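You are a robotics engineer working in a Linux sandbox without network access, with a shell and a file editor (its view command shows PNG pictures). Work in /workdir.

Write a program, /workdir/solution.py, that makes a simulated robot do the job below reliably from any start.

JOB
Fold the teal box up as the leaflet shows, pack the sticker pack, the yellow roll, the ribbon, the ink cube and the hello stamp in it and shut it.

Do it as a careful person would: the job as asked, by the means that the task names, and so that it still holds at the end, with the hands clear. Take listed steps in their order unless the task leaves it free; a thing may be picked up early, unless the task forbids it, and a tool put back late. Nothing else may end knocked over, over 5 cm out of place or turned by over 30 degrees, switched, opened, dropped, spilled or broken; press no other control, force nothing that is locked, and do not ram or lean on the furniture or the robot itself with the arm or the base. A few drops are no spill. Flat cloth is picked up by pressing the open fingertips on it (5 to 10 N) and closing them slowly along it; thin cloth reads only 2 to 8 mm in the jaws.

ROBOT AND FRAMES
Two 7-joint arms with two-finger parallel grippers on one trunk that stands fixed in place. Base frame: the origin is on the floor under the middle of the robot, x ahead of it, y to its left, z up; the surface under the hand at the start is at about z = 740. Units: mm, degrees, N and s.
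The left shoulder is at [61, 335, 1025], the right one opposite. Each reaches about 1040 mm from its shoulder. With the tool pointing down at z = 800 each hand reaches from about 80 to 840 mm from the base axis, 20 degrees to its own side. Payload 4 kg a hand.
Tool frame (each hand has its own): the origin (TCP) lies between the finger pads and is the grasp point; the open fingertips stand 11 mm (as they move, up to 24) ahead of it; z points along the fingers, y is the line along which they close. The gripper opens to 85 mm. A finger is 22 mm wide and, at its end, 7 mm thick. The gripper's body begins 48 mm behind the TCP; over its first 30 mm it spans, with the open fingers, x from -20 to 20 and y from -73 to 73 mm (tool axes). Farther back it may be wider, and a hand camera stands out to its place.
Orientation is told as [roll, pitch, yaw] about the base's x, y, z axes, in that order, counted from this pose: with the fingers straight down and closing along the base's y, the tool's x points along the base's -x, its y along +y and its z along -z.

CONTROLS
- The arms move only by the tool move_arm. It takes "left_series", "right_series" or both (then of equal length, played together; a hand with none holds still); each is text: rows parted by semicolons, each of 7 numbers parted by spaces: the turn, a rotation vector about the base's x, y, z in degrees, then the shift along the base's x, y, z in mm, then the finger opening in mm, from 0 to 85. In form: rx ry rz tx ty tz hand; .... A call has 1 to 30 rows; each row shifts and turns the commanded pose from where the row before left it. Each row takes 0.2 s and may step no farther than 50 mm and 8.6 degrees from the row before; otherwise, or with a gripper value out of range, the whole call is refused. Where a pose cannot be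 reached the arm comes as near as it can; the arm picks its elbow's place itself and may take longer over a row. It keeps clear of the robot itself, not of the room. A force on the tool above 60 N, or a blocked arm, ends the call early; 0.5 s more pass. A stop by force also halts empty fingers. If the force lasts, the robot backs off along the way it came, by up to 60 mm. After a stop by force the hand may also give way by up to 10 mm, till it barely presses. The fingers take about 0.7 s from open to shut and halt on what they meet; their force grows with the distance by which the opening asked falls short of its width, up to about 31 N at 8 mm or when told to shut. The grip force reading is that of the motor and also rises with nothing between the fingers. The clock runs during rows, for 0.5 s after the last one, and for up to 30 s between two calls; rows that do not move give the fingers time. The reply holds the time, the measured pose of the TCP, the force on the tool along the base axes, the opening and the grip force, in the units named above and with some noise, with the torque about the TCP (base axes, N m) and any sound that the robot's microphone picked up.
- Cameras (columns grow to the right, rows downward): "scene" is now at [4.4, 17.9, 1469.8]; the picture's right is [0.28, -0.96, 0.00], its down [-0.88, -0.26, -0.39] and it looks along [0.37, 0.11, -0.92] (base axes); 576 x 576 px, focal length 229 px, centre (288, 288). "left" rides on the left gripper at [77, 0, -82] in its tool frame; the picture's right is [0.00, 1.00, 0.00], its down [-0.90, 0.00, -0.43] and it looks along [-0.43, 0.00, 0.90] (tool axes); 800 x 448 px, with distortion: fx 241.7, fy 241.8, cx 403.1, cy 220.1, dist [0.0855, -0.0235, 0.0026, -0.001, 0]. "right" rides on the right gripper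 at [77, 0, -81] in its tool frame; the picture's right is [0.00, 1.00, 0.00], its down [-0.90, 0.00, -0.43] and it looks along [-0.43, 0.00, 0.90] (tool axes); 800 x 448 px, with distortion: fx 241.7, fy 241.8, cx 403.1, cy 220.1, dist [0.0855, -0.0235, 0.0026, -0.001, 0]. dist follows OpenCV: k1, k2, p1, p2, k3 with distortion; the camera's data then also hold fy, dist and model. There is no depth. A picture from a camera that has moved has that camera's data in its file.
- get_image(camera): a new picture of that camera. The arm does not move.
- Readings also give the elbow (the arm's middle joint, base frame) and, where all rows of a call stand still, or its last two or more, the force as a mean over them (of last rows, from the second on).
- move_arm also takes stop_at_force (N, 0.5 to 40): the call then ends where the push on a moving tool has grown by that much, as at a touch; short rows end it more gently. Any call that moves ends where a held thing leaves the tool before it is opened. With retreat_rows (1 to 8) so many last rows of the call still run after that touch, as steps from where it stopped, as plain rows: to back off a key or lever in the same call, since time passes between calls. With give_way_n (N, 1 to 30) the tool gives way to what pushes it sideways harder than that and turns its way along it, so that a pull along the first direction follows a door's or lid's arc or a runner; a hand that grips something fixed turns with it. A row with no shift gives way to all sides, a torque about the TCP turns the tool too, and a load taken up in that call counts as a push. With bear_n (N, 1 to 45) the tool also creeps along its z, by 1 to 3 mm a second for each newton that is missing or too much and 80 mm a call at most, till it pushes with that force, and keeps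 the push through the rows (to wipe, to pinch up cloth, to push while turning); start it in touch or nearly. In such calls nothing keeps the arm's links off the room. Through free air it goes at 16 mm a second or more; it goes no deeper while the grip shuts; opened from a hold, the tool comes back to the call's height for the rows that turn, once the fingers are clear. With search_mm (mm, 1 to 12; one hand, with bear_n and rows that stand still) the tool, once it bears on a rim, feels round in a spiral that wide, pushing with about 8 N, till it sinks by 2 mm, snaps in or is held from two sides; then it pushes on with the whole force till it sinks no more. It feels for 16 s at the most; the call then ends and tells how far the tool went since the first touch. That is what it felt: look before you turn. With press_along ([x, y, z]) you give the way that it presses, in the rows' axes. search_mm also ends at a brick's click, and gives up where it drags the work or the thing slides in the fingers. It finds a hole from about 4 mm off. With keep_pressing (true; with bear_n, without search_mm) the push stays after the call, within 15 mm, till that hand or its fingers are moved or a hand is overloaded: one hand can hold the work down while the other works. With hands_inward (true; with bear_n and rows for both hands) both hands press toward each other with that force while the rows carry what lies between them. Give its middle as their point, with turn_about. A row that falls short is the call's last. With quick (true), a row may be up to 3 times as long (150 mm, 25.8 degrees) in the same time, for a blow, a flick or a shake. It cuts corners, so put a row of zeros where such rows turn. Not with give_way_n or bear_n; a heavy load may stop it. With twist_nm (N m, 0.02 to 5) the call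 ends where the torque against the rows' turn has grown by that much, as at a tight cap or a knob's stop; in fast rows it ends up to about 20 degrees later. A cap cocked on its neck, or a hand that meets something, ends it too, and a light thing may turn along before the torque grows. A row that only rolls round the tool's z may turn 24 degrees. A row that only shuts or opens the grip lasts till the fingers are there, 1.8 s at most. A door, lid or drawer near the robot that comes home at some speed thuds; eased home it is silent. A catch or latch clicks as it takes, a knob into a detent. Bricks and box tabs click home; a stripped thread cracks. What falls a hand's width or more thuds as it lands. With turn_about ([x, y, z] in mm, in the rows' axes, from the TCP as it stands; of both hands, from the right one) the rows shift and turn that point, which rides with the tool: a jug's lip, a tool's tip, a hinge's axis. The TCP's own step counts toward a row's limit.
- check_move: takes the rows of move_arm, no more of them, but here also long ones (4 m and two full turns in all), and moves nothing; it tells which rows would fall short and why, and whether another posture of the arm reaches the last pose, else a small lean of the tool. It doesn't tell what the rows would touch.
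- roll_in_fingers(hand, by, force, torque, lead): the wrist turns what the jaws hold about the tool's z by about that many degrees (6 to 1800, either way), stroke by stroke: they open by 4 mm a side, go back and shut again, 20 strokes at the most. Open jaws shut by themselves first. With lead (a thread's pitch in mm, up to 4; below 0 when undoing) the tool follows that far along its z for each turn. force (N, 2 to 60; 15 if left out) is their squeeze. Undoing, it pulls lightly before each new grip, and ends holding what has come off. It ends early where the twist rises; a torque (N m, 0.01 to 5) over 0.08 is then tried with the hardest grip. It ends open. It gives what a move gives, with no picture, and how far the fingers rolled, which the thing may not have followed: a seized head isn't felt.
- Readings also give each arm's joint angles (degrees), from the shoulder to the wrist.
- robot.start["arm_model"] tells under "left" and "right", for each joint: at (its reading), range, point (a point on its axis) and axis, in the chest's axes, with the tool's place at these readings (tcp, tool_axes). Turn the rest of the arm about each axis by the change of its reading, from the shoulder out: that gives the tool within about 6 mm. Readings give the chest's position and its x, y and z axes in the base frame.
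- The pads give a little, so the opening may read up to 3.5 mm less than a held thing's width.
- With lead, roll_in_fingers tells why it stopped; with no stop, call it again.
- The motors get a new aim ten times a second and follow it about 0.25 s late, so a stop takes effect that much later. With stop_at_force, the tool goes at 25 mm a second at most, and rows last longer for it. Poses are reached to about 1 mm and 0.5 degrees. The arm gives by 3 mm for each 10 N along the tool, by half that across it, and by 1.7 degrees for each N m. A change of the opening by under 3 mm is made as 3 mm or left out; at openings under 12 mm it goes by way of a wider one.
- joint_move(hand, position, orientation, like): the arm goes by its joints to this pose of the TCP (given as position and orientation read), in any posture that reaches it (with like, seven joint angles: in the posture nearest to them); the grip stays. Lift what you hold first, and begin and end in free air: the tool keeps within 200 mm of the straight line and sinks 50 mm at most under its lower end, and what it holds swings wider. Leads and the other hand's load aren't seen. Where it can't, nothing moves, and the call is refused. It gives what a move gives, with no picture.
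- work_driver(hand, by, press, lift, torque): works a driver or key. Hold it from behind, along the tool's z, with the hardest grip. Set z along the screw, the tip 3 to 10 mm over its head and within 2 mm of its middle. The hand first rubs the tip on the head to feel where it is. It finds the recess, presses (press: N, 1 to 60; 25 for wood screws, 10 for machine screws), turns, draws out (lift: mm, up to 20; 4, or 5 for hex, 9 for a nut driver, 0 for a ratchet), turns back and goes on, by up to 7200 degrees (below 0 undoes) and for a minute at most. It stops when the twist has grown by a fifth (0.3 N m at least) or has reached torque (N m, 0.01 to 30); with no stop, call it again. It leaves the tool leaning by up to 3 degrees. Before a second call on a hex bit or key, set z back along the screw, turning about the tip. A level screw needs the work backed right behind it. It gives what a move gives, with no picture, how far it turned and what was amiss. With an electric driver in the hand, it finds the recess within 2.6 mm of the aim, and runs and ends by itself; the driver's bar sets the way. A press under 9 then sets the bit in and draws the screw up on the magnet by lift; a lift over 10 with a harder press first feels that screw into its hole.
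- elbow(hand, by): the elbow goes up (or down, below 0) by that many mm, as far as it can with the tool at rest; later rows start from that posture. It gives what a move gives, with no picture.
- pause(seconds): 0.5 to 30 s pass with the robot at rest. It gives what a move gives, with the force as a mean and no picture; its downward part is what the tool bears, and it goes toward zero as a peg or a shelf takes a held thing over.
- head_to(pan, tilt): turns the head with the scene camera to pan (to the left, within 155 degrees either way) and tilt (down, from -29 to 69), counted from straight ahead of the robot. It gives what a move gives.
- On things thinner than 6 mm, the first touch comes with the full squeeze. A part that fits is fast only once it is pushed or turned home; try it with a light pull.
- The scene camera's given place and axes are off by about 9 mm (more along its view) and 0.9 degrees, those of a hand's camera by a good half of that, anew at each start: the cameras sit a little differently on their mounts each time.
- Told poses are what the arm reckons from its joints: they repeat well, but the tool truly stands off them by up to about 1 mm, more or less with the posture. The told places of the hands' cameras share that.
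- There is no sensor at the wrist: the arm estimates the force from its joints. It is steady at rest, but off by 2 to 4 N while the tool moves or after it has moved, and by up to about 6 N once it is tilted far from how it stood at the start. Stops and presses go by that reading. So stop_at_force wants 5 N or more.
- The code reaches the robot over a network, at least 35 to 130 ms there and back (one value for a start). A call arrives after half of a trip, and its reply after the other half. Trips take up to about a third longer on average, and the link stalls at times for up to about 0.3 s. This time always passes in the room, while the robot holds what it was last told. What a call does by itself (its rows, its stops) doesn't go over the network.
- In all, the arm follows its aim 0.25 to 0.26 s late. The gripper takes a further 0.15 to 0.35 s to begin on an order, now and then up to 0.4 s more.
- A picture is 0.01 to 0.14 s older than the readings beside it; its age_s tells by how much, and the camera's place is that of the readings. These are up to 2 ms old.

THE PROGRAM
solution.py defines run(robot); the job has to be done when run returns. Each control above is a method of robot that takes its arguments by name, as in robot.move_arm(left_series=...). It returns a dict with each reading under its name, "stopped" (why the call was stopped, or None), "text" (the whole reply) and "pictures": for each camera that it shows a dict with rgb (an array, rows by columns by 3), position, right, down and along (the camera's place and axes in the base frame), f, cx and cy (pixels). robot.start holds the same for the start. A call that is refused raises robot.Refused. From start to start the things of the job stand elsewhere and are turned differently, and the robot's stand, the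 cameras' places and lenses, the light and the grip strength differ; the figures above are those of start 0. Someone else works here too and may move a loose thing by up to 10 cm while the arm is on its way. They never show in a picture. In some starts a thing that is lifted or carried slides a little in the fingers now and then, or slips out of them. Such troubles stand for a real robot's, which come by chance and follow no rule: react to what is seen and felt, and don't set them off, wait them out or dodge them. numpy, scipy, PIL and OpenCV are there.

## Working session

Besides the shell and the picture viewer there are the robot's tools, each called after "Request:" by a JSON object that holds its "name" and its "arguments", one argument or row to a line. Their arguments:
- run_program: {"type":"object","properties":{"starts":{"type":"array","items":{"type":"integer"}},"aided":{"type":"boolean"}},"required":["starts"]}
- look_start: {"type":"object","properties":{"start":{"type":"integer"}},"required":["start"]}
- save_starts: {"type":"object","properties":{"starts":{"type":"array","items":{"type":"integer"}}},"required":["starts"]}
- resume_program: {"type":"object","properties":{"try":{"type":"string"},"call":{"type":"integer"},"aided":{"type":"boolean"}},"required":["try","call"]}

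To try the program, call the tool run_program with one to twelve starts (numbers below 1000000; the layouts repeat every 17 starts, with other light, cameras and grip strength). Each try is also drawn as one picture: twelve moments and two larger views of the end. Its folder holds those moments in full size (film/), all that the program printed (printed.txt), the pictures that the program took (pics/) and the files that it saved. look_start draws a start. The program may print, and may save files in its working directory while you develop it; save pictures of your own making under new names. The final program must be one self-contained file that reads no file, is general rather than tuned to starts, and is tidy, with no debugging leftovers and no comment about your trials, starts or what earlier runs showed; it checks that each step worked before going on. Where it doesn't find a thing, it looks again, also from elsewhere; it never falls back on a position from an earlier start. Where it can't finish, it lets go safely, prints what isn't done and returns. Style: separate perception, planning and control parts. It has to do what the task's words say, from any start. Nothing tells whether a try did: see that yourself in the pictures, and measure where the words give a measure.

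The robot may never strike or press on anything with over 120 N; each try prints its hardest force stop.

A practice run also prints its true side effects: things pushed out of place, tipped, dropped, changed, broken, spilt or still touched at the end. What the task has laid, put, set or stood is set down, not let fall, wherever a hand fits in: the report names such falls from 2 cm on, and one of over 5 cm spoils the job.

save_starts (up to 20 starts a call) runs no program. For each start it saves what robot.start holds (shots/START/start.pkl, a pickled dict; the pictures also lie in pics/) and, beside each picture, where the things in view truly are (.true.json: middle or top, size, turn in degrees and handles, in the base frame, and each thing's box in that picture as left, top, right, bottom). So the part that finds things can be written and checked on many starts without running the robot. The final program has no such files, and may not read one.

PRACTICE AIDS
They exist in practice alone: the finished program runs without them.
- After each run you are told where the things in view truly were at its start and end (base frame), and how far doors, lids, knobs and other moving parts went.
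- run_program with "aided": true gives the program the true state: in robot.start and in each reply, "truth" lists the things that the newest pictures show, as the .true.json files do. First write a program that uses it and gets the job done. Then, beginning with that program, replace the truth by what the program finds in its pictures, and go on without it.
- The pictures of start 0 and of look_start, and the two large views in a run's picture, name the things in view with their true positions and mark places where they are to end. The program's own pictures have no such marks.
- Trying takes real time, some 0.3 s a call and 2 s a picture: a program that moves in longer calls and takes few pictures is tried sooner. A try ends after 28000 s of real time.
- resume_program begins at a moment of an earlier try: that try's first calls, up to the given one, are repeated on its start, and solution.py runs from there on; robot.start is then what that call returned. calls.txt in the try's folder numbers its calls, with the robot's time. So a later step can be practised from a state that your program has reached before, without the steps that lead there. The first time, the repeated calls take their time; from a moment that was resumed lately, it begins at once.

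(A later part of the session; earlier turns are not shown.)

View /workdir/pics/m0.png

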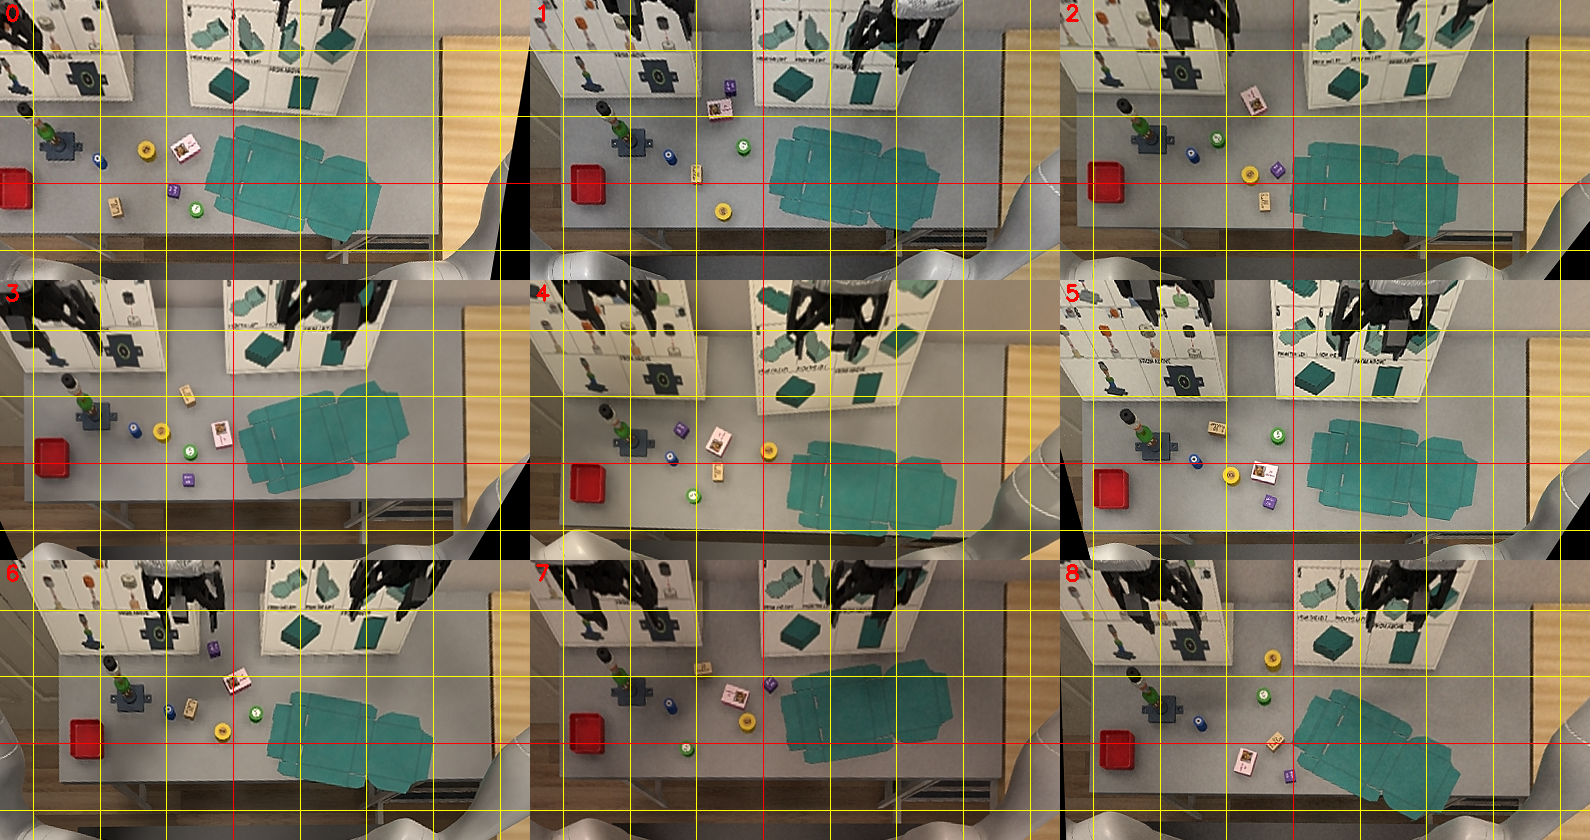

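View /workdir/pics/m1.png

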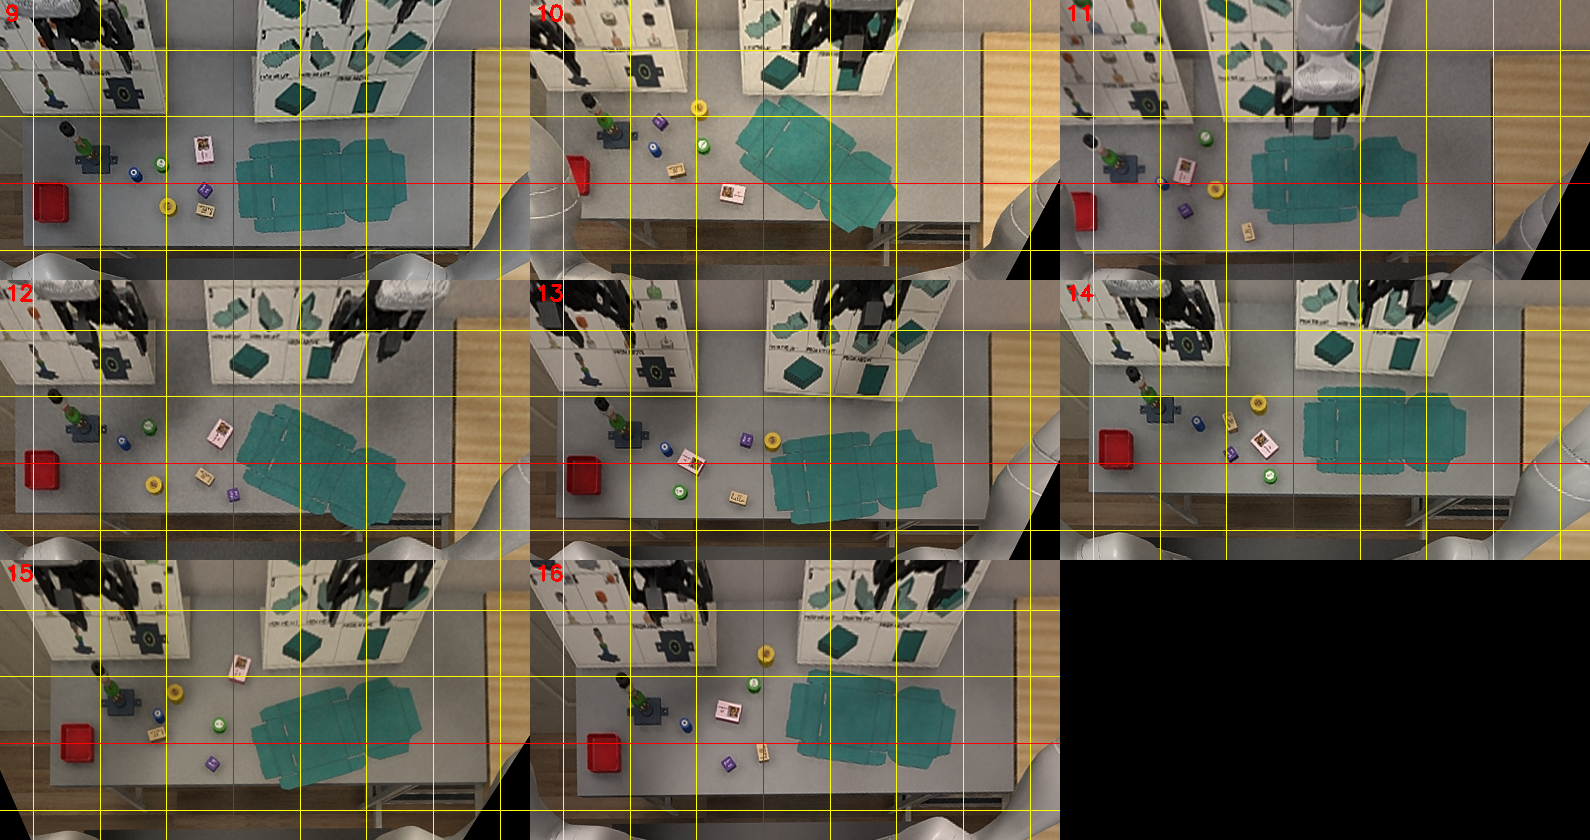

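```bash
cd /workdir; cat > dev/base1.py <<'EOF'
import numpy as np, cv2, math, time
from scipy.spatial.transform import Rotation as Rot
R0 = np.diag([-1.0, 1.0, -1.0])
def V(*a): return np.array(a, float)
def rot(axis, deg):
    a = {'x': V(1,0,0), 'y': V(0,1,0), 'z': V(0,0,1)}[axis] if isinstance(axis, str) else np.asarray(axis, float)/np.linalg.norm(axis)
    return Rot.from_rotvec(a*deg, degrees=True).as_matrix()
def pose_of(r, h):
    return np.array(r[h+'_position'], float), Rot.from_euler('xyz', r[h+'_orientation'], degrees=True).as_matrix() @ R0
def tip_ahead(w):
    y = 37.0-(85-w)/2
    return math.sqrt(57.5**2-y*y)-44+11
def ori(yaw, lean_dir=0, lean=0):
    """yaw about z, then the wrist leans toward compass direction lean_dir (deg, 0=+x)"""
    d = V(math.cos(math.radians(lean_dir)), math.sin(math.radians(lean_dir)), 0)
    return rot(np.cross(V(0,0,1), d), lean) @ rot('z', yaw) @ R0
class Ctl:
    def __init__(s, robot):
        s.robot = robot; s.last = robot.start
        s.w = {h: float(min(85, robot.start[h+'_width'])) for h in ('left','right')}
        for h in s.w:
            if s.w[h] < 2: s.w[h] = 0
        s.cmd = {h: pose_of(s.last, h) for h in s.w}
        s.truth = {}
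        s.o = V(0,0,0); s.K = np.eye(3)
        s.note(robot.start)
    def note(s, r):
        for t in r.get('truth', []) or []: s.truth[t['name']] = t
    def frame(s):
        t = s.truth['teal box']; s.o = V(t['centre'][0], t['centre'][1], 740); s.K = rot('z', t['yaw']-180)
    def pose(s, h):
        p, R = pose_of(s.last, h)
        return s.K.T @ (p-s.o), s.K.T @ R
    def force(s, h): return s.K.T @ V(*s.last[h+'_ft_force'])
    def say(s, h, tag=''):
        p, R = s.pose(h)
        extra = [l for l in s.last['text'].split('\n') if not l.startswith(('left_','right_','chest','head','time','left j','right j'))]
        print(tag, 't=%.1f'%s.last['time'], h[0], 'p', p.round(1), 'F', s.force(h).round(1), 'w', s.last[h+'_width'], s.last['stopped'] or '', extra or '')
    def rows(s, h, wps, step, dstep=8):
        p0, R1 = s.cmd[h]; out = []
        for wp in wps:
            p, R, w = (list(wp)+[None, None])[:3]
            p = p0 if p is None else s.o + s.K @ V(*p)
            R = R1 if R is None else s.K @ R
            if w is not None: s.w[h] = w
            rv = Rot.from_matrix(R @ R1.T).as_rotvec(degrees=True); d = p-p0
            n = int(max(1, math.ceil(np.linalg.norm(d)/step), math.ceil(np.linalg.norm(rv)/dstep)))
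            out += [list(rv/n)+list(d/n)+[s.w[h]]]*n
            p0, R1 = p, R
        s.cmd[h] = (p0, R1)
        return out
    def move(s, left=None, right=None, step=45, sync=True, **kw):
        hs = {h: w for h, w in (('left', left), ('right', right)) if w}
        if sync:
            for h in hs: s.cmd[h] = pose_of(s.last, h)
        rows = {h: s.rows(h, w, step) for h, w in hs.items()}
        n = max(len(r) for r in rows.values())
        for h in rows: rows[h] += [[0]*6+[s.w[h]]]*(n-len(rows[h]))
        if 'press_along' in kw: kw['press_along'] = [float(v) for v in s.K @ V(*kw['press_along'])]
        for i in range(0, n, 30):
            args = {h+'_series': ';'.join(' '.join('%.3f' % v for v in r) for r in rows[h][i:i+30]) for h in rows}
            s.last = s.robot.move_arm(**args, **kw); s.note(s.last)
            if s.last['stopped']: break
        return s.last
    def go(s, h, *wps, tag='', **kw):
        r = s.move(**{h: list(wps)}, **kw); s.say(h, tag); return r
    def look(s, *cams, tag=''):
        out = {}
        for cam in cams:
            r = s.robot.get_image(camera=cam); s.note(r)
            for t in r.get('truth', []) or []:
                if 'now' in t: out[t['name'][9:]] = t['now']
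                if t['name'] == 'teal box': out['box'] = (t['centre'], t['yaw'], t['tilt'])
        print('LOOK', tag, out)
        return r
EOF
cat > dev/e1.py <<'EOF'
def run(robot):
    c = Ctl(robot); c.frame()
    Rl = ori(90, 90, 30); Rr = ori(0)
    c.move(left=[((10,40,120), Rl, 40)], right=[((-150,-30,150), Rr, 0)])
    c.say('left'); c.say('right')
    c.go('left', ((10,40,45), Rl))
    c.go('left', ((10,40,15), Rl), stop_at_force=6, tag='touch')
    c.go('left', (None,), (None,), (None,), bear_n=15, press_along=(0,0,-1), keep_pressing=True, tag='bear')
    print(c.last['text'])
    c.go('right', ((-150,-30,35), Rr)); c.say('left')
    c.go('right', ((-150,-30,15), Rr), stop_at_force=5, tag='table')
    print(c.last['text'])
    for i in range(2): c.go('right', (None,), (None,), (None,), tag='still')
    z = c.pose('right')[0][2]
    c.go('right', ((-150,-30,z-3), Rr), tag='press')
    for i in range(3): c.go('right', (None,), (None,), (None,), tag='still')
    c.go('right', ((-150,-30,z+1.2), Rr), (None,), (None,), tag='up')
    c.go('right', ((-138,-30,z+1.2), Rr), stop_at_force=5, tag='edge')
    c.look('left', 'right')
    u0 = c.pose('right')[0][0]
    L = 45
    def arc(a): return (u0+L*(1-math.cos(math.radians(a))), -30, z+1.2+L*math.sin(math.radians(a)))
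    for a0 in (0, 15, 30):
        c.go('right', *[(arc(a),) for a in range(a0+5, a0+16, 5)], (None,), (None,), tag='arc')
        c.say('left')
        c.look('left')
    p = c.pose('right')[0]
    c.go('right', (p+V(-15,0,0),), tag='release')
    c.look('left', 'scene')
EOF
cat dev/base1.py dev/e1.py > solution.py
```

```text
(no output)
```

Request:
{"name": "run_program", "arguments": {
  "starts": [14],
  "aided": true
}}

```text
start 14: the program ran to its end; ended at 26 s after 25 calls; force stops 0; side effects: order is still touched; picture: runs/003_start14/film.png
truly, at the start (base frame, mm): teal box middle [493.0, -213.0, 741.0], turned 179.0 degrees; sticker pack middle [442.0, 82.0, 748.0], turned -137.0 degrees; teal box inside top [493.0, -215.0, 743.0], turned 179.0 degrees; yellow roll middle [559.0, 100.0, 751.0], turned 87.0 degrees; ribbon middle [347.0, 65.0, 749.0], turned 105.0 degrees; ink cube middle [412.0, 184.0, 749.0], turned 37.0 degrees; hello stamp middle [506.0, 185.0, 750.0], turned -159.0 degrees; black thumb nut middle [550.0, 400.0, 867.0], turned -90.0 degrees; white drive gear middle [550.0, 400.0, 853.0], turned -90.0 degrees; orange collar middle [550.0, 400.0, 841.0], turned -90.0 degrees; new roller middle [500.0, 280.0, 754.0], turned -90.0 degrees; ball bearing middle [550.0, 400.0, 829.0], turned -90.0 degrees; brass sleeve middle [550.0, 400.0, 815.0], turned -90.0 degrees; green guide wheel middle [550.0, 400.0, 801.0], turned -90.0 degrees; worn roller middle [550.0, 400.0, 782.0], turned -90.0 degrees; teal box front wall middle [494.0, -109.0, 741.0], turned to -0.0 degrees (shut 90.0, open 0.0)
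truly, at the end (base frame, mm): teal box middle [494.0, -214.0, 741.0], turned 179.0 degrees; sticker pack middle [442.0, 82.0, 748.0], turned -137.0 degrees; teal box inside top [494.0, -215.0, 743.0], turned 179.0 degrees; yellow roll middle [559.0, 100.0, 751.0], turned 87.0 degrees; ribbon middle [347.0, 65.0, 749.0], turned 105.0 degrees; ink cube middle [412.0, 184.0, 749.0], turned 37.0 degrees; hello stamp middle [506.0, 185.0, 750.0], turned -159.0 degrees; teal box front wall middle [495.0, -109.0, 741.0], turned to 0.0 degrees (shut 90.0, open 0.0); teal box right side middle [385.0, -213.0, 741.0], turned to 0.0 degrees (shut 90.0, open 0.0); teal box wall top middle [495.0, -84.0, 742.0], turned to -0.0 degrees (shut 90.0, open 0.0); teal box right back ear middle [384.0, -316.0, 742.0], turned to 0.0 degrees (shut 90.0, open 0.0); teal box left side middle [603.0, -215.0, 741.0], turned to 0.0 degrees (shut 90.0, open 0.0); teal box inner wall middle [495.0, -58.0, 742.0], turned to -0.0 degrees (shut 90.0, open 0.0); teal box left front ear middle [604.0, -108.0, 742.0], turned to 0.0 degrees (shut 90.0, open 0.0); teal box right front ear middle [386.0, -106.0, 742.0], turned to 0.0 degrees (shut 90.0, open 0.0); teal box back wall middle [493.0, -318.0, 741.0], turned to 0.0 degrees (shut 90.0, open 0.0)
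truly, parts that move: teal box front wall turns from 90 (shut) to 0 (open) degrees: -0 at the start, -0 to -0 on the way, 0 at the end; teal box wall top turns from 90 (shut) to 0 (open) degrees: -0 at the start, -0 to -0 on the way, -0 at the end; teal box right side turns from 90 (shut) to 0 (open) degrees: 0 at the start, 0 to 0 on the way, 0 at the end; teal box left side turns from 90 (shut) to 0 (open) degrees: 0 at the start, 0 to 0 on the way, 0 at the end; teal box inner wall turns from 90 (shut) to 0 (open) degrees: 0 at the start, 0 to 0 on the way, -0 at the end; teal box left front ear turns from 90 (shut) to 0 (open) degrees: -0 at the start, -0 to -0 on the way, 0 at the end; teal box right back ear turns from 90 (shut) to 0 (open) degrees: 0 at the start, 0 to 0 on the way, 0 at the end; teal box right front ear turns from 90 (shut) to 0 (open) degrees: -0 at the start, -0 to -0 on the way, 0 at the end
n the row's line, as far along as the tool got
still t=11.8 r p [-150.5  -30.8   23.9] F [-0.6 -2.  -1.6] w 0.0  
still t=13.0 r p [-150.5  -30.8   23.9] F [-0.5 -2.  -1.6] w 0.0  
press t=13.8 r p [-150.3  -30.6   23.8] F [-2.7 -3.8  6.9] w 0.0  
still t=15.0 r p [-150.3  -30.6   23.8] F [-2.7 -3.9  6.8] w 0.0  
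still t=16.2 r p [-150.3  -30.6   23.8] F [-2.7 -3.9  6.8] w 0.0  
still t=17.4 r p [-150.3  -30.6   23.8] F [-2.7 -3.8  6.9] w 0.0  
up t=18.6 r p [-149.6  -29.9   23.8] F [-2.6 -5.1  4.5] w 0.0  
edge t=19.9 r p [-142.6  -28.2   23.5] F [-1.5 -1.  -0.2] w 0.0 stopped in row 1 (right hand): the force on the tool changed by as much as was asked; the commanded pose now lies on the row's line, as far along as the tool got ["stopped in row 1 (right hand): the force on the tool changed by as much as was asked; the commanded pose now lies on the row's line, as far along as the tool got"]
LOOK  {'box': ([494.0, -214.0, 741.0], 179.0, 0), 'right side': 0.0, 'front wall': 0.0, 'right back ear': 0.0, 'wall top': -0.0, 'left side': 0.0, 'inner wall': -0.0, 'left front ear': 0.0, 'right front ear': 0.0, 'back wall': 0.0}
arc t=21.7 r p [-140.8  -30.2   35.9] F [-0.4 -1.7 -4.8] w 0.0  
 t=21.7 l p [11.9 39.1 27.6] F [-2.7  3.1 15. ] w 40.0  
LOOK  {'box': ([494.0, -214.0, 741.0], 179.0, 0), 'right side': 0.0, 'front wall': 0.0, 'right back ear': 0.0, 'wall top': -0.0, 'left side': 0.0, 'inner wall': -0.0, 'left front ear': 0.0, 'right front ear': 0.0, 'back wall': 0.0}
arc t=23.5 r p [-136.3  -30.5   47.6] F [-0.4 -1.1 -3.5] w 0.0  
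 t=23.5 l p [11.9 39.1 27.6] F [-2.7  3.2 15. ] w 40.0  
LOOK  {'box': ([494.0, -214.0, 741.0], 179.0, 0), 'right side': 0.0, 'front wall': 0.0, 'right back ear': 0.0, 'wall top': -0.0, 'left side': 0.0, 'inner wall': -0.0, 'left front ear': 0.0, 'right front ear': 0.0, 'back wall': 0.0}
arc t=25.2 r p [-129.6  -29.7   57. ] F [ 1.1 -1.  -2.1] w 0.0  
 t=25.2 l p [12.  39.1 27.6] F [-3.   2.2 14.8] w 40.0  
LOOK  {'box': ([494.0, -214.0, 741.0], 179.0, 0), 'right side': 0.0, 'front wall': 0.0, 'wall top': -0.0, 'right back ear': 0.0, 'left side': 0.0, 'inner wall': -0.0, 'left front ear': 0.0, 'right front ear': 0.0, 'back wall': 0.0}
release t=26.2 r p [-144.9  -29.2   57.3] F [ 1.7 -1.8 -1.7] w 0.0  
LOOK  {'box': ([494.0, -214.0, 741.0], 179.0, 0), 'front wall': 0.0, 'right side': 0.0, 'wall top': -0.0, 'right back ear': 0.0, 'left side': 0.0, 'inner wall': -0.0, 'left front ear': 0.0, 'right front ear': 0.0, 'back wall': 0.0}
```

```bash
cd /workdir; grep -v "^left_\|^right_\|^chest\|^head" runs/003_start14/printed.txt | cut -c1-330 | head -30; ls runs/003_start14/pics
```

```text
 t=3.4 l p [  9.4  40.6 120.4] F [-0.8 -0.3 -0.3] w 40.4  
 t=3.4 r p [-150.3  -29.9  150.2] F [ 0.9 -0.7 -0.9] w 0.0  
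 t=4.4 l p [10.4 38.8 45.4] F [-1.1 -0.4  1.5] w 40.4  
touch t=6.2 l p [10.7 39.9 28. ] F [-2.1  1.6  2.1] w 40.4 stopped in row 1 (left hand): the force on the tool changed by as much as was asked; the commanded pose now lies on the row's line, as far along as the tool got ["stopped in row 1 (left hand): the force on the tool changed by as much as was asked; the commanded pose now 
bear t=7.4 l p [10.8 39.8 27.5] F [-4.3  4.9 14.7] w 41.2  
time: 7.4
left joints allow a turn about the tool's z of: [160.0, -280.0]
 t=9.2 r p [-150.4  -29.9   34.5] F [ 0.2 -3.3 -1.6] w 0.0  
 t=9.2 l p [11.5 39.4 27.7] F [-2.6  3.2 13.7] w 40.0  
table t=10.6 r p [-150.6  -30.9   23.8] F [-0.7 -2.1 -1.2] w 0.0 stopped in row 1 (right hand): the force on the tool changed by as much as was asked; the commanded pose now lies on the row's line, as far along as the tool got ["stopped in row 1 (right hand): the force on the tool changed by as much as was asked; the commanded p
time: 10.6
right joints allow a turn about the tool's z of: [360.0, -90.0]
stopped in row 1 (right hand): the force on the tool changed by as much as was asked; the commanded pose now lies on the row's line, as far along as the tool got
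still t=11.8 r p [-150.5  -30.8   23.9] F [-0.6 -2.  -1.6] w 0.0  
still t=13.0 r p [-150.5  -30.8   23.9] F [-0.5 -2.  -1.6] w 0.0  
press t=13.8 r p [-150.3  -30.6   23.8] F [-2.7 -3.8  6.9] w 0.0  
still t=15.0 r p [-150.3  -30.6   23.8] F [-2.7 -3.9  6.8] w 0.0  
still t=16.2 r p [-150.3  -30.6   23.8] F [-2.7 -3.9  6.8] w 0.0  
still t=17.4 r p [-150.3  -30.6   23.8] F [-2.7 -3.8  6.9] w 0.0  
up t=18.6 r p [-149.6  -29.9   23.8] F [-2.6 -5.1  4.5] w 0.0  
edge t=19.9 r p [-142.6  -28.2   23.5] F [-1.5 -1.  -0.2] w 0.0 stopped in row 1 (right hand): the force on the tool changed by as much as was asked; the commanded pose now lies on the row's line, as far along as the tool got ["stopped in row 1 (right hand): the force on the tool changed by as much as was asked; the commanded po
LOOK  {'box': ([494.0, -214.0, 741.0], 179.0, 0), 'right side': 0.0, 'front wall': 0.0, 'right back ear': 0.0, 'wall top': -0.0, 'left side': 0.0, 'inner wall': -0.0, 'left front ear': 0.0, 'right front ear': 0.0, 'back wall': 0.0}
arc t=21.7 r p [-140.8  -30.2   35.9] F [-0.4 -1.7 -4.8] w 0.0  
 t=21.7 l p [11.9 39.1 27.6] F [-2.7  3.1 15. ] w 40.0  
LOOK  {'box': ([494.0, -214.0, 741.0], 179.0, 0), 'right side': 0.0, 'front wall': 0.0, 'right back ear': 0.0, 'wall top': -0.0, 'left side': 0.0, 'inner wall': -0.0, 'left front ear': 0.0, 'right front ear': 0.0, 'back wall': 0.0}
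arc t=23.5 r p [-136.3  -30.5   47.6] F [-0.4 -1.1 -3.5] w 0.0  
 t=23.5 l p [11.9 39.1 27.6] F [-2.7  3.2 15. ] w 40.0  
LOOK  {'box': ([494.0, -214.0, 741.0], 179.0, 0), 'right side': 0.0, 'front wall': 0.0, 'right back ear': 0.0, 'wall top': -0.0, 'left side': 0.0, 'inner wall': -0.0, 'left front ear': 0.0, 'right front ear': 0.0, 'back wall': 0.0}
arc t=25.2 r p [-129.6  -29.7   57. ] F [ 1.1 -1.  -2.1] w 0.0  
 t=25.2 l p [12.  39.1 27.6] F [-3.   2.2 14.8] w 40.0  
000_left.json
000_left.png
000_right.json
000_right.png
000_scene.json
000_scene.png
018_left.json
018_left.png
019_right.json
019_right.png
021_left.json
021_left.png
024_left.json
024_left.png
026_left.json
026_left.png
028_left.json
028_left.png
029_scene.json
029_scene.png
```

```bash
cd /workdir; python3 - <<'EOF'
s=open('dev/base1.py').read()
old=s[s.index("    def move(s, left"):s.index("    def go(s, h")]
new='''    def sync(s, h): s.cmd[h] = pose_of(s.last, h)
    def move(s, left=None, right=None, step=45, **kw):
        hs = {h: w for h, w in (('left', left), ('right', right)) if w}
        before = dict(s.cmd)
        rows = {h: s.rows(h, w, step) for h, w in hs.items()}
        n = max(len(r) for r in rows.values())
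        for h in rows: rows[h] += [[0]*6+[s.w[h]]]*(n-len(rows[h]))
        if 'press_along' in kw: kw['press_along'] = [float(v) for v in s.K @ V(*kw['press_along'])]
        for i in range(0, n, 30):
            args = {h+'_series': ';'.join(' '.join('%.3f' % v for v in r) for r in rows[h][i:i+30]) for h in rows}
            s.last = s.robot.move_arm(**args, **kw); s.note(s.last)
            if s.last['stopped']:
                for h in rows:
                    pm = pose_of(s.last, h)[0]; p, R = before[h]; best = None
                    for r in rows[h]:
                        d = V(*r[3:6]); t = float(np.clip((pm-p) @ d/max(d @ d, 1e-9), 0, 1))
                        e = np.linalg.norm(p+t*d-pm)
                        if best is None or e < best[0]: best = (e, p+t*d, Rot.from_rotvec(V(*r[:3])*t, degrees=True).as_matrix() @ R)
                        p = p+d; R = Rot.from_rotvec(r[:3], degrees=True).as_matrix() @ R
                    s.cmd[h] = best[1:]
                break
        return s.last
    def at(s, h): return s.K.T @ (s.cmd[h][0]-s.o)
'''
s=s.replace(old,new)
s=s.replace("""s.last['stopped'] or '', extra or '')""","""'cmd', s.at(h).round(1), (s.last['stopped'] or '')[:90], extra or '')""")
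s=s.replace("('left_','right_','chest'","('stopped','left_','right_','chest'")
open('dev/base1.py','w').write(s)
EOF
cat > dev/e1.py <<'EOF'
def run(robot):
    c = Ctl(robot); c.frame()
    Rl = ori(90, 90, 30); Rr = ori(0)
    c.move(left=[((10,40,120), Rl, 40)], right=[((-150,-30,150), Rr, 0)])
    c.move(left=[((10,40,40), Rl)], right=[((-150,-30,35), Rr)])
    c.go('left', ((10,40,15), Rl), stop_at_force=6, tag='touch')
    c.go('left', (c.at('left')-V(0,0,4.5),), (None,), (None,), tag='bear')
    c.go('right', ((-150,-30,15), Rr), stop_at_force=5, tag='table')
    z = c.pose('right')[0][2]
    c.go('right', ((-150,-30,z+5), Rr), ((-150,-30,z+1), Rr), (None,), (None,), tag='up')
    c.go('right', ((-138,-30,z+1), Rr), stop_at_force=5, tag='edge')
    c.look('left', 'right')
    u0 = c.at('right')[0]+1.0
    c.go('right', ((u0,-30,z+1), Rr), (None,), (None,), tag='push')
    L = 45
    def arc(a): return (u0+L*(1-math.cos(math.radians(a))), -30, z+1+L*math.sin(math.radians(a)))
    for a0 in (0, 15, 30):
        c.go('right', *[(arc(a),) for a in range(a0+5, a0+16, 5)], (None,), (None,), tag='arc')
        c.say('left')
        c.look('left')
    p = c.pose('right')[0]
    c.go('right', (p+V(-15,0,0),), tag='release')
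    c.look('left', 'scene')
EOF
cat dev/base1.py dev/e1.py > solution.py
```

```text
(no output)
```

Request:
{"name": "run_program", "arguments": {
  "starts": [14],
  "aided": true
}}

```text
start 14: the program ran to its end; ended at 19 s after 19 calls; force stops 0; side effects: order is still touched; picture: runs/004_start14/film.png
truly, at the start (base frame, mm): teal box middle [493.0, -213.0, 741.0], turned 179.0 degrees; sticker pack middle [442.0, 82.0, 748.0], turned -137.0 degrees; teal box inside top [493.0, -215.0, 743.0], turned 179.0 degrees; yellow roll middle [559.0, 100.0, 751.0], turned 87.0 degrees; ribbon middle [347.0, 65.0, 749.0], turned 105.0 degrees; ink cube middle [412.0, 184.0, 749.0], turned 37.0 degrees; hello stamp middle [506.0, 185.0, 750.0], turned -159.0 degrees; black thumb nut middle [550.0, 400.0, 867.0], turned -90.0 degrees; white drive gear middle [550.0, 400.0, 853.0], turned -90.0 degrees; orange collar middle [550.0, 400.0, 841.0], turned -90.0 degrees; new roller middle [500.0, 280.0, 754.0], turned -90.0 degrees; ball bearing middle [550.0, 400.0, 829.0], turned -90.0 degrees; brass sleeve middle [550.0, 400.0, 815.0], turned -90.0 degrees; green guide wheel middle [550.0, 400.0, 801.0], turned -90.0 degrees; worn roller middle [550.0, 400.0, 782.0], turned -90.0 degrees; teal box front wall middle [494.0, -109.0, 741.0], turned to -0.0 degrees (shut 90.0, open 0.0)
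truly, at the end (base frame, mm): teal box middle [498.0, -214.0, 741.0], turned 179.0 degrees; sticker pack middle [442.0, 82.0, 748.0], turned -137.0 degrees; teal box inside top [498.0, -216.0, 743.0], turned 179.0 degrees; yellow roll middle [559.0, 100.0, 751.0], turned 87.0 degrees; ribbon middle [347.0, 65.0, 749.0], turned 105.0 degrees; ink cube middle [412.0, 184.0, 749.0], turned 37.0 degrees; hello stamp middle [506.0, 185.0, 750.0], turned -159.0 degrees; teal box front wall middle [499.0, -110.0, 742.0], turned to 0.0 degrees (shut 90.0, open 0.0); teal box right side middle [388.0, -212.0, 741.0], turned to 0.0 degrees (shut 90.0, open 0.0); teal box wall top middle [499.0, -84.0, 742.0], turned to -0.0 degrees (shut 90.0, open 0.0); teal box right back ear middle [387.0, -316.0, 742.0], turned to 0.0 degrees (shut 90.0, open 0.0); teal box left side middle [607.0, -215.0, 742.0], turned to 0.0 degrees (shut 90.0, open 0.0); teal box inner wall middle [500.0, -58.0, 742.0], turned to -0.0 degrees (shut 90.0, open 0.0); teal box left front ear middle [608.0, -109.0, 742.0], turned to 0.0 degrees (shut 90.0, open 0.0); teal box right front ear middle [390.0, -105.0, 742.0], turned to 0.0 degrees (shut 90.0, open 0.0); teal box back wall middle [496.0, -318.0, 741.0], turned to 0.0 degrees (shut 90.0, open 0.0)
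truly, parts that move: teal box front wall turns from 90 (shut) to 0 (open) degrees: -0 at the start, -0 to -0 on the way, 0 at the end; teal box wall top turns from 90 (shut) to 0 (open) degrees: -0 at the start, -0 to -0 on the way, -0 at the end; teal box right side turns from 90 (shut) to 0 (open) degrees: 0 at the start, 0 to 0 on the way, 0 at the end; teal box left side turns from 90 (shut) to 0 (open) degrees: 0 at the start, 0 to 0 on the way, 0 at the end; teal box inner wall turns from 90 (shut) to 0 (open) degrees: 0 at the start, 0 to 0 on the way, -0 at the end; teal box left front ear turns from 90 (shut) to 0 (open) degrees: -0 at the start, -0 to -0 on the way, 0 at the end; teal box right back ear turns from 90 (shut) to 0 (open) degrees: 0 at the start, 0 to 0 on the way, 0 at the end; teal box right front ear turns from 90 (shut) to 0 (open) degrees: -0 at the start, -0 to -0 on the way, 0 at the end
touch t=5.9 l p [10.4 39.5 28.2] F [-1.5  0.4  0.5] w 40.4 cmd [10.  40.  28.2] stopped in row 1 (left hand): the force on the tool changed by as much as was asked; the c 
bear t=7.1 l p [10.4 39.6 27.9] F [-2.3  0.6  5.6] w 40.4 cmd [10.  40.  23.7]  
table t=8.5 r p [-151.2  -30.8   23.7] F [ 0.4 -2.3 -1.4] w 0.0 cmd [-150.   -30.    23.7] stopped in row 1 (right hand): the force on the tool changed by as much as was asked; the  
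up t=9.9 r p [-151.2  -30.    25.1] F [ 1.2 -2.3 -1.9] w 0.0 cmd [-150.   -30.    24.7]  
edge t=11.0 r p [-138.1  -29.7   24.6] F [-0.7 -2.7 -3.7] w 0.0 cmd [-138.   -30.    24.7]  
LOOK  {'box': ([497.0, -214.0, 741.0], 179.0, 0), 'right side': 0.0, 'front wall': 0.0, 'right back ear': 0.0, 'wall top': -0.0, 'left side': 0.0, 'inner wall': -0.0, 'left front ear': 0.0, 'right front ear': 0.0, 'back wall': -0.0}
push t=12.5 r p [-137.4  -30.    24.5] F [-1.  -2.4 -3.7] w 0.0 cmd [-137.   -30.    24.7]  
arc t=14.1 r p [-136.3  -30.5   36.4] F [-0.1 -2.5 -4.9] w 0.0 cmd [-135.5  -30.    36.3]  
 t=14.1 l p [10.3 39.6 28.1] F [-1.8 -0.6  1. ] w 40.4 cmd [10.  40.  23.7]  
LOOK  {'box': ([498.0, -214.0, 741.0], 179.0, 0), 'right side': -0.0, 'front wall': 0.0, 'right back ear': 0.0, 'wall top': -0.0, 'left side': 0.0, 'inner wall': -0.0, 'left front ear': 0.0, 'right front ear': 0.0, 'back wall': -0.0}
arc t=15.9 r p [-131.4  -30.5   47.1] F [-1.5 -2.2 -4.6] w 0.0 cmd [-131.   -30.    47.2]  
 t=15.9 l p [10.3 39.6 28.1] F [-1.9 -0.6  0.9] w 40.4 cmd [10.  40.  23.7]  
LOOK  {'box': ([498.0, -214.0, 741.0], 179.0, 0), 'right side': -0.0, 'front wall': 0.0, 'right back ear': 0.0, 'wall top': -0.0, 'left side': 0.0, 'inner wall': -0.0, 'left front ear': 0.0, 'right front ear': 0.0, 'back wall': 0.0}
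arc t=17.6 r p [-124.5  -30.    56.5] F [-1.8 -4.6 -3.2] w 0.0 cmd [-123.8  -30.    56.5]  
 t=17.6 l p [10.3 39.6 28.1] F [-2.  -0.5  0.9] w 40.4 cmd [10.  40.  23.7]  
LOOK  {'box': ([498.0, -214.0, 741.0], 179.0, 0), 'right side': -0.0, 'front wall': 0.0, 'wall top': -0.0, 'right back ear': 0.0, 'left side': 0.0, 'inner wall': -0.0, 'left front ear': 0.0, 'right front ear': 0.0, 'back wall': 0.0}
release t=18.6 r p [-140.2  -29.7   56.2] F [ 0.2 -0.9 -1.2] w 0.0 cmd [-139.5  -30.    56.5]  
LOOK  {'box': ([498.0, -214.0, 741.0], 179.0, 0), 'front wall': 0.0, 'right side': 0.0, 'wall top': -0.0, 'right back ear': 0.0, 'left side': 0.0, 'inner wall': -0.0, 'left front ear': 0.0, 'right front ear': 0.0, 'back wall': 0.0}
```

```bash
cd /workdir; cat > last.sh <<'EOF'
#!/bin/bash
d=$(ls -d /workdir/runs/*/ | sort | tail -1); echo $d; cut -c1-${1:-330} $d/printed.txt; ls $d/pics | grep png | tr '\n' ' '
EOF
chmod +x last.sh; ./last.sh
```

```text
/workdir/runs/004_start14/
touch t=5.9 l p [10.4 39.5 28.2] F [-1.5  0.4  0.5] w 40.4 cmd [10.  40.  28.2] stopped in row 1 (left hand): the force on the tool changed by as much as was asked; the c 
bear t=7.1 l p [10.4 39.6 27.9] F [-2.3  0.6  5.6] w 40.4 cmd [10.  40.  23.7]  
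table t=8.5 r p [-151.2  -30.8   23.7] F [ 0.4 -2.3 -1.4] w 0.0 cmd [-150.   -30.    23.7] stopped in row 1 (right hand): the force on the tool changed by as much as was asked; the  
up t=9.9 r p [-151.2  -30.    25.1] F [ 1.2 -2.3 -1.9] w 0.0 cmd [-150.   -30.    24.7]  
edge t=11.0 r p [-138.1  -29.7   24.6] F [-0.7 -2.7 -3.7] w 0.0 cmd [-138.   -30.    24.7]  
LOOK  {'box': ([497.0, -214.0, 741.0], 179.0, 0), 'right side': 0.0, 'front wall': 0.0, 'right back ear': 0.0, 'wall top': -0.0, 'left side': 0.0, 'inner wall': -0.0, 'left front ear': 0.0, 'right front ear': 0.0, 'back wall': -0.0}
push t=12.5 r p [-137.4  -30.    24.5] F [-1.  -2.4 -3.7] w 0.0 cmd [-137.   -30.    24.7]  
arc t=14.1 r p [-136.3  -30.5   36.4] F [-0.1 -2.5 -4.9] w 0.0 cmd [-135.5  -30.    36.3]  
 t=14.1 l p [10.3 39.6 28.1] F [-1.8 -0.6  1. ] w 40.4 cmd [10.  40.  23.7]  
LOOK  {'box': ([498.0, -214.0, 741.0], 179.0, 0), 'right side': -0.0, 'front wall': 0.0, 'right back ear': 0.0, 'wall top': -0.0, 'left side': 0.0, 'inner wall': -0.0, 'left front ear': 0.0, 'right front ear': 0.0, 'back wall': -0.0}
arc t=15.9 r p [-131.4  -30.5   47.1] F [-1.5 -2.2 -4.6] w 0.0 cmd [-131.   -30.    47.2]  
 t=15.9 l p [10.3 39.6 28.1] F [-1.9 -0.6  0.9] w 40.4 cmd [10.  40.  23.7]  
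LOOK  {'box': ([498.0, -214.0, 741.0], 179.0, 0), 'right side': -0.0, 'front wall': 0.0, 'right back ear': 0.0, 'wall top': -0.0, 'left side': 0.0, 'inner wall': -0.0, 'left front ear': 0.0, 'right front ear': 0.0, 'back wall': 0.0}
arc t=17.6 r p [-124.5  -30.    56.5] F [-1.8 -4.6 -3.2] w 0.0 cmd [-123.8  -30.    56.5]  
 t=17.6 l p [10.3 39.6 28.1] F [-2.  -0.5  0.9] w 40.4 cmd [10.  40.  23.7]  
LOOK  {'box': ([498.0, -214.0, 741.0], 179.0, 0), 'right side': -0.0, 'front wall': 0.0, 'wall top': -0.0, 'right back ear': 0.0, 'left side': 0.0, 'inner wall': -0.0, 'left front ear': 0.0, 'right front ear': 0.0, 'back wall': 0.0}
release t=18.6 r p [-140.2  -29.7   56.2] F [ 0.2 -0.9 -1.2] w 0.0 cmd [-139.5  -30.    56.5]  
LOOK  {'box': ([498.0, -214.0, 741.0], 179.0, 0), 'front wall': 0.0, 'right side': 0.0, 'wall top': -0.0, 'right back ear': 0.0, 'left side': 0.0, 'inner wall': -0.0, 'left front ear': 0.0, 'right front ear': 0.0, 'back wall': 0.0}
000_left.png 000_right.png 000_scene.png 010_left.png 011_right.png 014_left.png 016_left.png 019_left.png 021_left.png 022_scene.png 
```

```bash
cd /workdir; cat > dev/e1.py <<'EOF'
def run(robot):
    c = Ctl(robot); c.frame()
    Rl = ori(90, 90, 30); Rr = ori(0)
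    c.move(left=[((10,40,120), Rl, 40)], right=[((-150,-30,150), Rr, 0)])
    c.move(left=[((10,40,33), Rl)], right=[((-150,-30,30), Rr)])
    c.go('left', (None,), (None,), (None,), (None,), (None,), bear_n=25, press_along=(0,0,-1), keep_pressing=True, tag='bear')
    c.go('right', ((-150,-30,15), Rr), stop_at_force=5, tag='table')
    z = c.pose('right')[0][2]
    c.go('right', ((-150,-30,z+5), Rr), ((-150,-30,z+1), Rr), (None,), (None,), tag='up')
    c.go('right', ((-136,-30,z+1), Rr), stop_at_force=5, tag='edge')
    c.say('left')
    c.look('left', 'right')
    u0 = c.at('right')[0]+1.0
    c.go('right', ((u0,-30,z+1), Rr), (None,), (None,), tag='push')
    L = 45
    def arc(a): return (u0+L*(1-math.cos(math.radians(a))), -30, z+1+L*math.sin(math.radians(a)))
    for a0 in (0, 15, 30):
        c.go('right', *[(arc(a),) for a in range(a0+5, a0+16, 5)], (None,), (None,), tag='arc')
        c.say('left')
        c.look('left')
    p = c.pose('right')[0]
    c.go('right', (p+V(-15,0,0),), tag='release')
    c.look('left', 'scene')
EOF
sed -i "s/(s.last\['stopped'\] or '')\[:90\]/(s.last['stopped'] or '')[:70]/" dev/base1.py
cat dev/base1.py dev/e1.py > solution.py
```

```text
(no output)
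```

Request:
{"name": "run_program", "arguments": {
  "starts": [14],
  "aided": true
}}

```text
start 14: the program ran to its end; ended at 19 s after 18 calls; force stops 0; side effects: order is still touched; picture: runs/005_start14/film.png
truly, at the start (base frame, mm): teal box middle [493.0, -213.0, 741.0], turned 179.0 degrees; sticker pack middle [442.0, 82.0, 748.0], turned -137.0 degrees; teal box inside top [493.0, -215.0, 743.0], turned 179.0 degrees; yellow roll middle [559.0, 100.0, 751.0], turned 87.0 degrees; ribbon middle [347.0, 65.0, 749.0], turned 105.0 degrees; ink cube middle [412.0, 184.0, 749.0], turned 37.0 degrees; hello stamp middle [506.0, 185.0, 750.0], turned -159.0 degrees; black thumb nut middle [550.0, 400.0, 867.0], turned -90.0 degrees; white drive gear middle [550.0, 400.0, 853.0], turned -90.0 degrees; orange collar middle [550.0, 400.0, 841.0], turned -90.0 degrees; new roller middle [500.0, 280.0, 754.0], turned -90.0 degrees; ball bearing middle [550.0, 400.0, 829.0], turned -90.0 degrees; brass sleeve middle [550.0, 400.0, 815.0], turned -90.0 degrees; green guide wheel middle [550.0, 400.0, 801.0], turned -90.0 degrees; worn roller middle [550.0, 400.0, 782.0], turned -90.0 degrees; teal box front wall middle [494.0, -109.0, 741.0], turned to -0.0 degrees (shut 90.0, open 0.0)
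truly, at the end (base frame, mm): teal box middle [495.0, -214.0, 741.0], turned 179.0 degrees; sticker pack middle [442.0, 82.0, 748.0], turned -137.0 degrees; teal box inside top [495.0, -216.0, 743.0], turned 179.0 degrees; yellow roll middle [559.0, 100.0, 751.0], turned 87.0 degrees; ribbon middle [347.0, 65.0, 749.0], turned 105.0 degrees; ink cube middle [412.0, 184.0, 749.0], turned 37.0 degrees; hello stamp middle [506.0, 185.0, 750.0], turned -159.0 degrees; teal box right side middle [385.0, -213.0, 742.0], turned to 1.2 degrees (shut 90.0, open 0.0); teal box front wall middle [496.0, -110.0, 741.0], turned to 0.0 degrees (shut 90.0, open 0.0); teal box wall top middle [496.0, -84.0, 742.0], turned to -0.0 degrees (shut 90.0, open 0.0); teal box right back ear middle [385.0, -317.0, 742.0], turned to 0.0 degrees (shut 90.0, open 0.0); teal box left side middle [604.0, -215.0, 742.0], turned to 0.1 degrees (shut 90.0, open 0.0); teal box inner wall middle [496.0, -59.0, 742.0], turned to -0.0 degrees (shut 90.0, open 0.0); teal box left front ear middle [605.0, -109.0, 742.0], turned to 0.0 degrees (shut 90.0, open 0.0); teal box right front ear middle [387.0, -106.0, 742.0], turned to 0.0 degrees (shut 90.0, open 0.0); teal box back wall middle [493.0, -318.0, 741.0], turned to 0.0 degrees (shut 90.0, open 0.0)
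truly, parts that move: teal box front wall turns from 90 (shut) to 0 (open) degrees: -0 at the start, -0 to -0 on the way, 0 at the end; teal box wall top turns from 90 (shut) to 0 (open) degrees: -0 at the start, -0 to -0 on the way, -0 at the end; teal box right side turns from 90 (shut) to 0 (open) degrees: 0 at the start, 0 to 1.2 on the way, 1.2 at the end; teal box left side turns from 90 (shut) to 0 (open) degrees: 0 at the start, 0 to 0.1 on the way, 0.1 at the end; teal box inner wall turns from 90 (shut) to 0 (open) degrees: 0 at the start, 0 to 0 on the way, -0 at the end; teal box left front ear turns from 90 (shut) to 0 (open) degrees: -0 at the start, -0 to -0 on the way, 0 at the end; teal box right back ear turns from 90 (shut) to 0 (open) degrees: 0 at the start, 0 to 0 on the way, 0 at the end; teal box right front ear turns from 90 (shut) to 0 (open) degrees: -0 at the start, -0 to -0 on the way, 0 at the end
bear t=7.0 l p [11.4 38.1 27.1] F [-5.3  4.  22.3] w 41.2 cmd [10. 40. 33.]  
table t=8.2 r p [-150.8  -29.9   23.9] F [-1.4 -1.6 -2.4] w 0.0 cmd [-150.   -30.    23.9] stopped in row 1 (right hand): the force on the tool changed by as muc 
up t=9.7 r p [-150.6  -30.    24.7] F [ 0.2 -1.7 -1.5] w 0.0 cmd [-150.   -30.    24.9]  
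edge t=11.1 r p [-140.8  -30.2   25. ] F [-0.3 -2.6 -2.8] w 0.0 cmd [-140.8  -30.    24.9] stopped in row 1 (right hand): the force on the tool changed by as muc 
 t=11.1 l p [11.8 37.7 27. ] F [-4.3  3.9 24.2] w 41.2 cmd [10. 40. 33.] stopped in row 1 (right hand): the force on the tool changed by as muc 
LOOK  {'box': ([494.0, -214.0, 741.0], 179.0, 0), 'right side': 0.0, 'front wall': 0.0, 'right back ear': 0.0, 'wall top': -0.0, 'left side': 0.1, 'inner wall': -0.0, 'left front ear': 0.0, 'right front ear': 0.0, 'back wall': 0.0}
push t=12.6 r p [-140.3  -30.3   24.8] F [-2.  -1.8 -2.8] w 0.0 cmd [-139.8  -30.    24.9]  
arc t=14.2 r p [-138.   -29.3   36.4] F [-0.7 -2.5 -4.8] w 0.0 cmd [-138.3  -30.    36.5]  
 t=14.2 l p [11.8 37.7 27. ] F [-4.3  3.8 24.1] w 41.2 cmd [10. 40. 33.]  
LOOK  {'box': ([494.0, -214.0, 741.0], 179.0, 0), 'right side': 1.2, 'front wall': 0.0, 'right back ear': 0.0, 'wall top': -0.0, 'left side': 0.1, 'inner wall': -0.0, 'left front ear': 0.0, 'right front ear': 0.0, 'back wall': 0.0}
arc t=15.9 r p [-133.7  -29.9   47.2] F [-1.9 -1.7 -4. ] w 0.0 cmd [-133.8  -30.    47.4]  
 t=15.9 l p [11.8 37.6 27. ] F [-4.3  3.8 24. ] w 41.2 cmd [10. 40. 33.]  
LOOK  {'box': ([495.0, -214.0, 741.0], 179.0, 0), 'right side': 1.2, 'front wall': 0.0, 'right back ear': 0.0, 'wall top': -0.0, 'left side': 0.1, 'inner wall': -0.0, 'left front ear': 0.0, 'right front ear': 0.0, 'back wall': 0.0}
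arc t=17.6 r p [-126.9  -29.4   56.3] F [-1.8 -4.3 -2.3] w 0.0 cmd [-126.6  -30.    56.7]  
 t=17.6 l p [11.8 37.6 27. ] F [-4.4  3.8 24. ] w 41.2 cmd [10. 40. 33.]  
LOOK  {'box': ([495.0, -214.0, 741.0], 179.0, 0), 'right side': 1.2, 'front wall': 0.0, 'wall top': -0.0, 'right back ear': 0.0, 'left side': 0.1, 'inner wall': -0.0, 'left front ear': 0.0, 'right front ear': 0.0, 'back wall': 0.0}
release t=18.6 r p [-142.   -29.4   55.8] F [ 0.2 -1.1 -1. ] w 0.0 cmd [-141.9  -29.4   56.3]  
LOOK  {'box': ([495.0, -214.0, 741.0], 179.0, 0), 'right side': 1.2, 'front wall': 0.0, 'wall top': -0.0, 'right back ear': 0.0, 'left side': 0.1, 'inner wall': -0.0, 'left front ear': 0.0, 'right front ear': 0.0, 'back wall': 0.0}
```

```bash
cd /workdir; cat > dev/e1.py <<'EOF'
def run(robot):
    c = Ctl(robot); c.frame()
    Rl = ori(90, 90, 30); Rr = ori(0)
    c.move(left=[((10,40,120), Rl, 40)], right=[((-150,-30,150), Rr, 0)])
    c.move(left=[((10,40,33), Rl)], right=[((-150,-30,30), Rr)])
    c.go('left', (None,), (None,), (None,), (None,), (None,), bear_n=30, press_along=(0,0,-1), keep_pressing=True, tag='bear')
    c.go('right', ((-150,-30,15), Rr), stop_at_force=5, tag='table')
    z = c.pose('right')[0][2]
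    c.go('right', ((-150,-30,z+5), Rr), ((-150,-30,z+0.7), Rr), (None,), (None,), tag='up')
    for u0 in (-143,-141,-139,-137,-135):
        c.go('right', ((u0,-30,z+0.7), Rr), (None,), (None,), tag='push')
        c.say('left')
    c.look('left', 'right')
    L = 45
    def arc(a): return (u0+L*(1-math.cos(math.radians(a))), -30, z+0.7+L*math.sin(math.radians(a)))
    for a0 in (0, 10, 20, 30, 40, 50):
        c.go('right', *[(arc(a),) for a in (a0+3.3,a0+6.7,a0+10)], (None,), (None,), tag='arc')
        c.look('left')
    p = c.pose('right')[0]
    c.go('right', (p+V(-25,0,0),), tag='release')
    c.look('left', 'scene')
EOF
cat dev/base1.py dev/e1.py > solution.py
```

```text
(no output)
```

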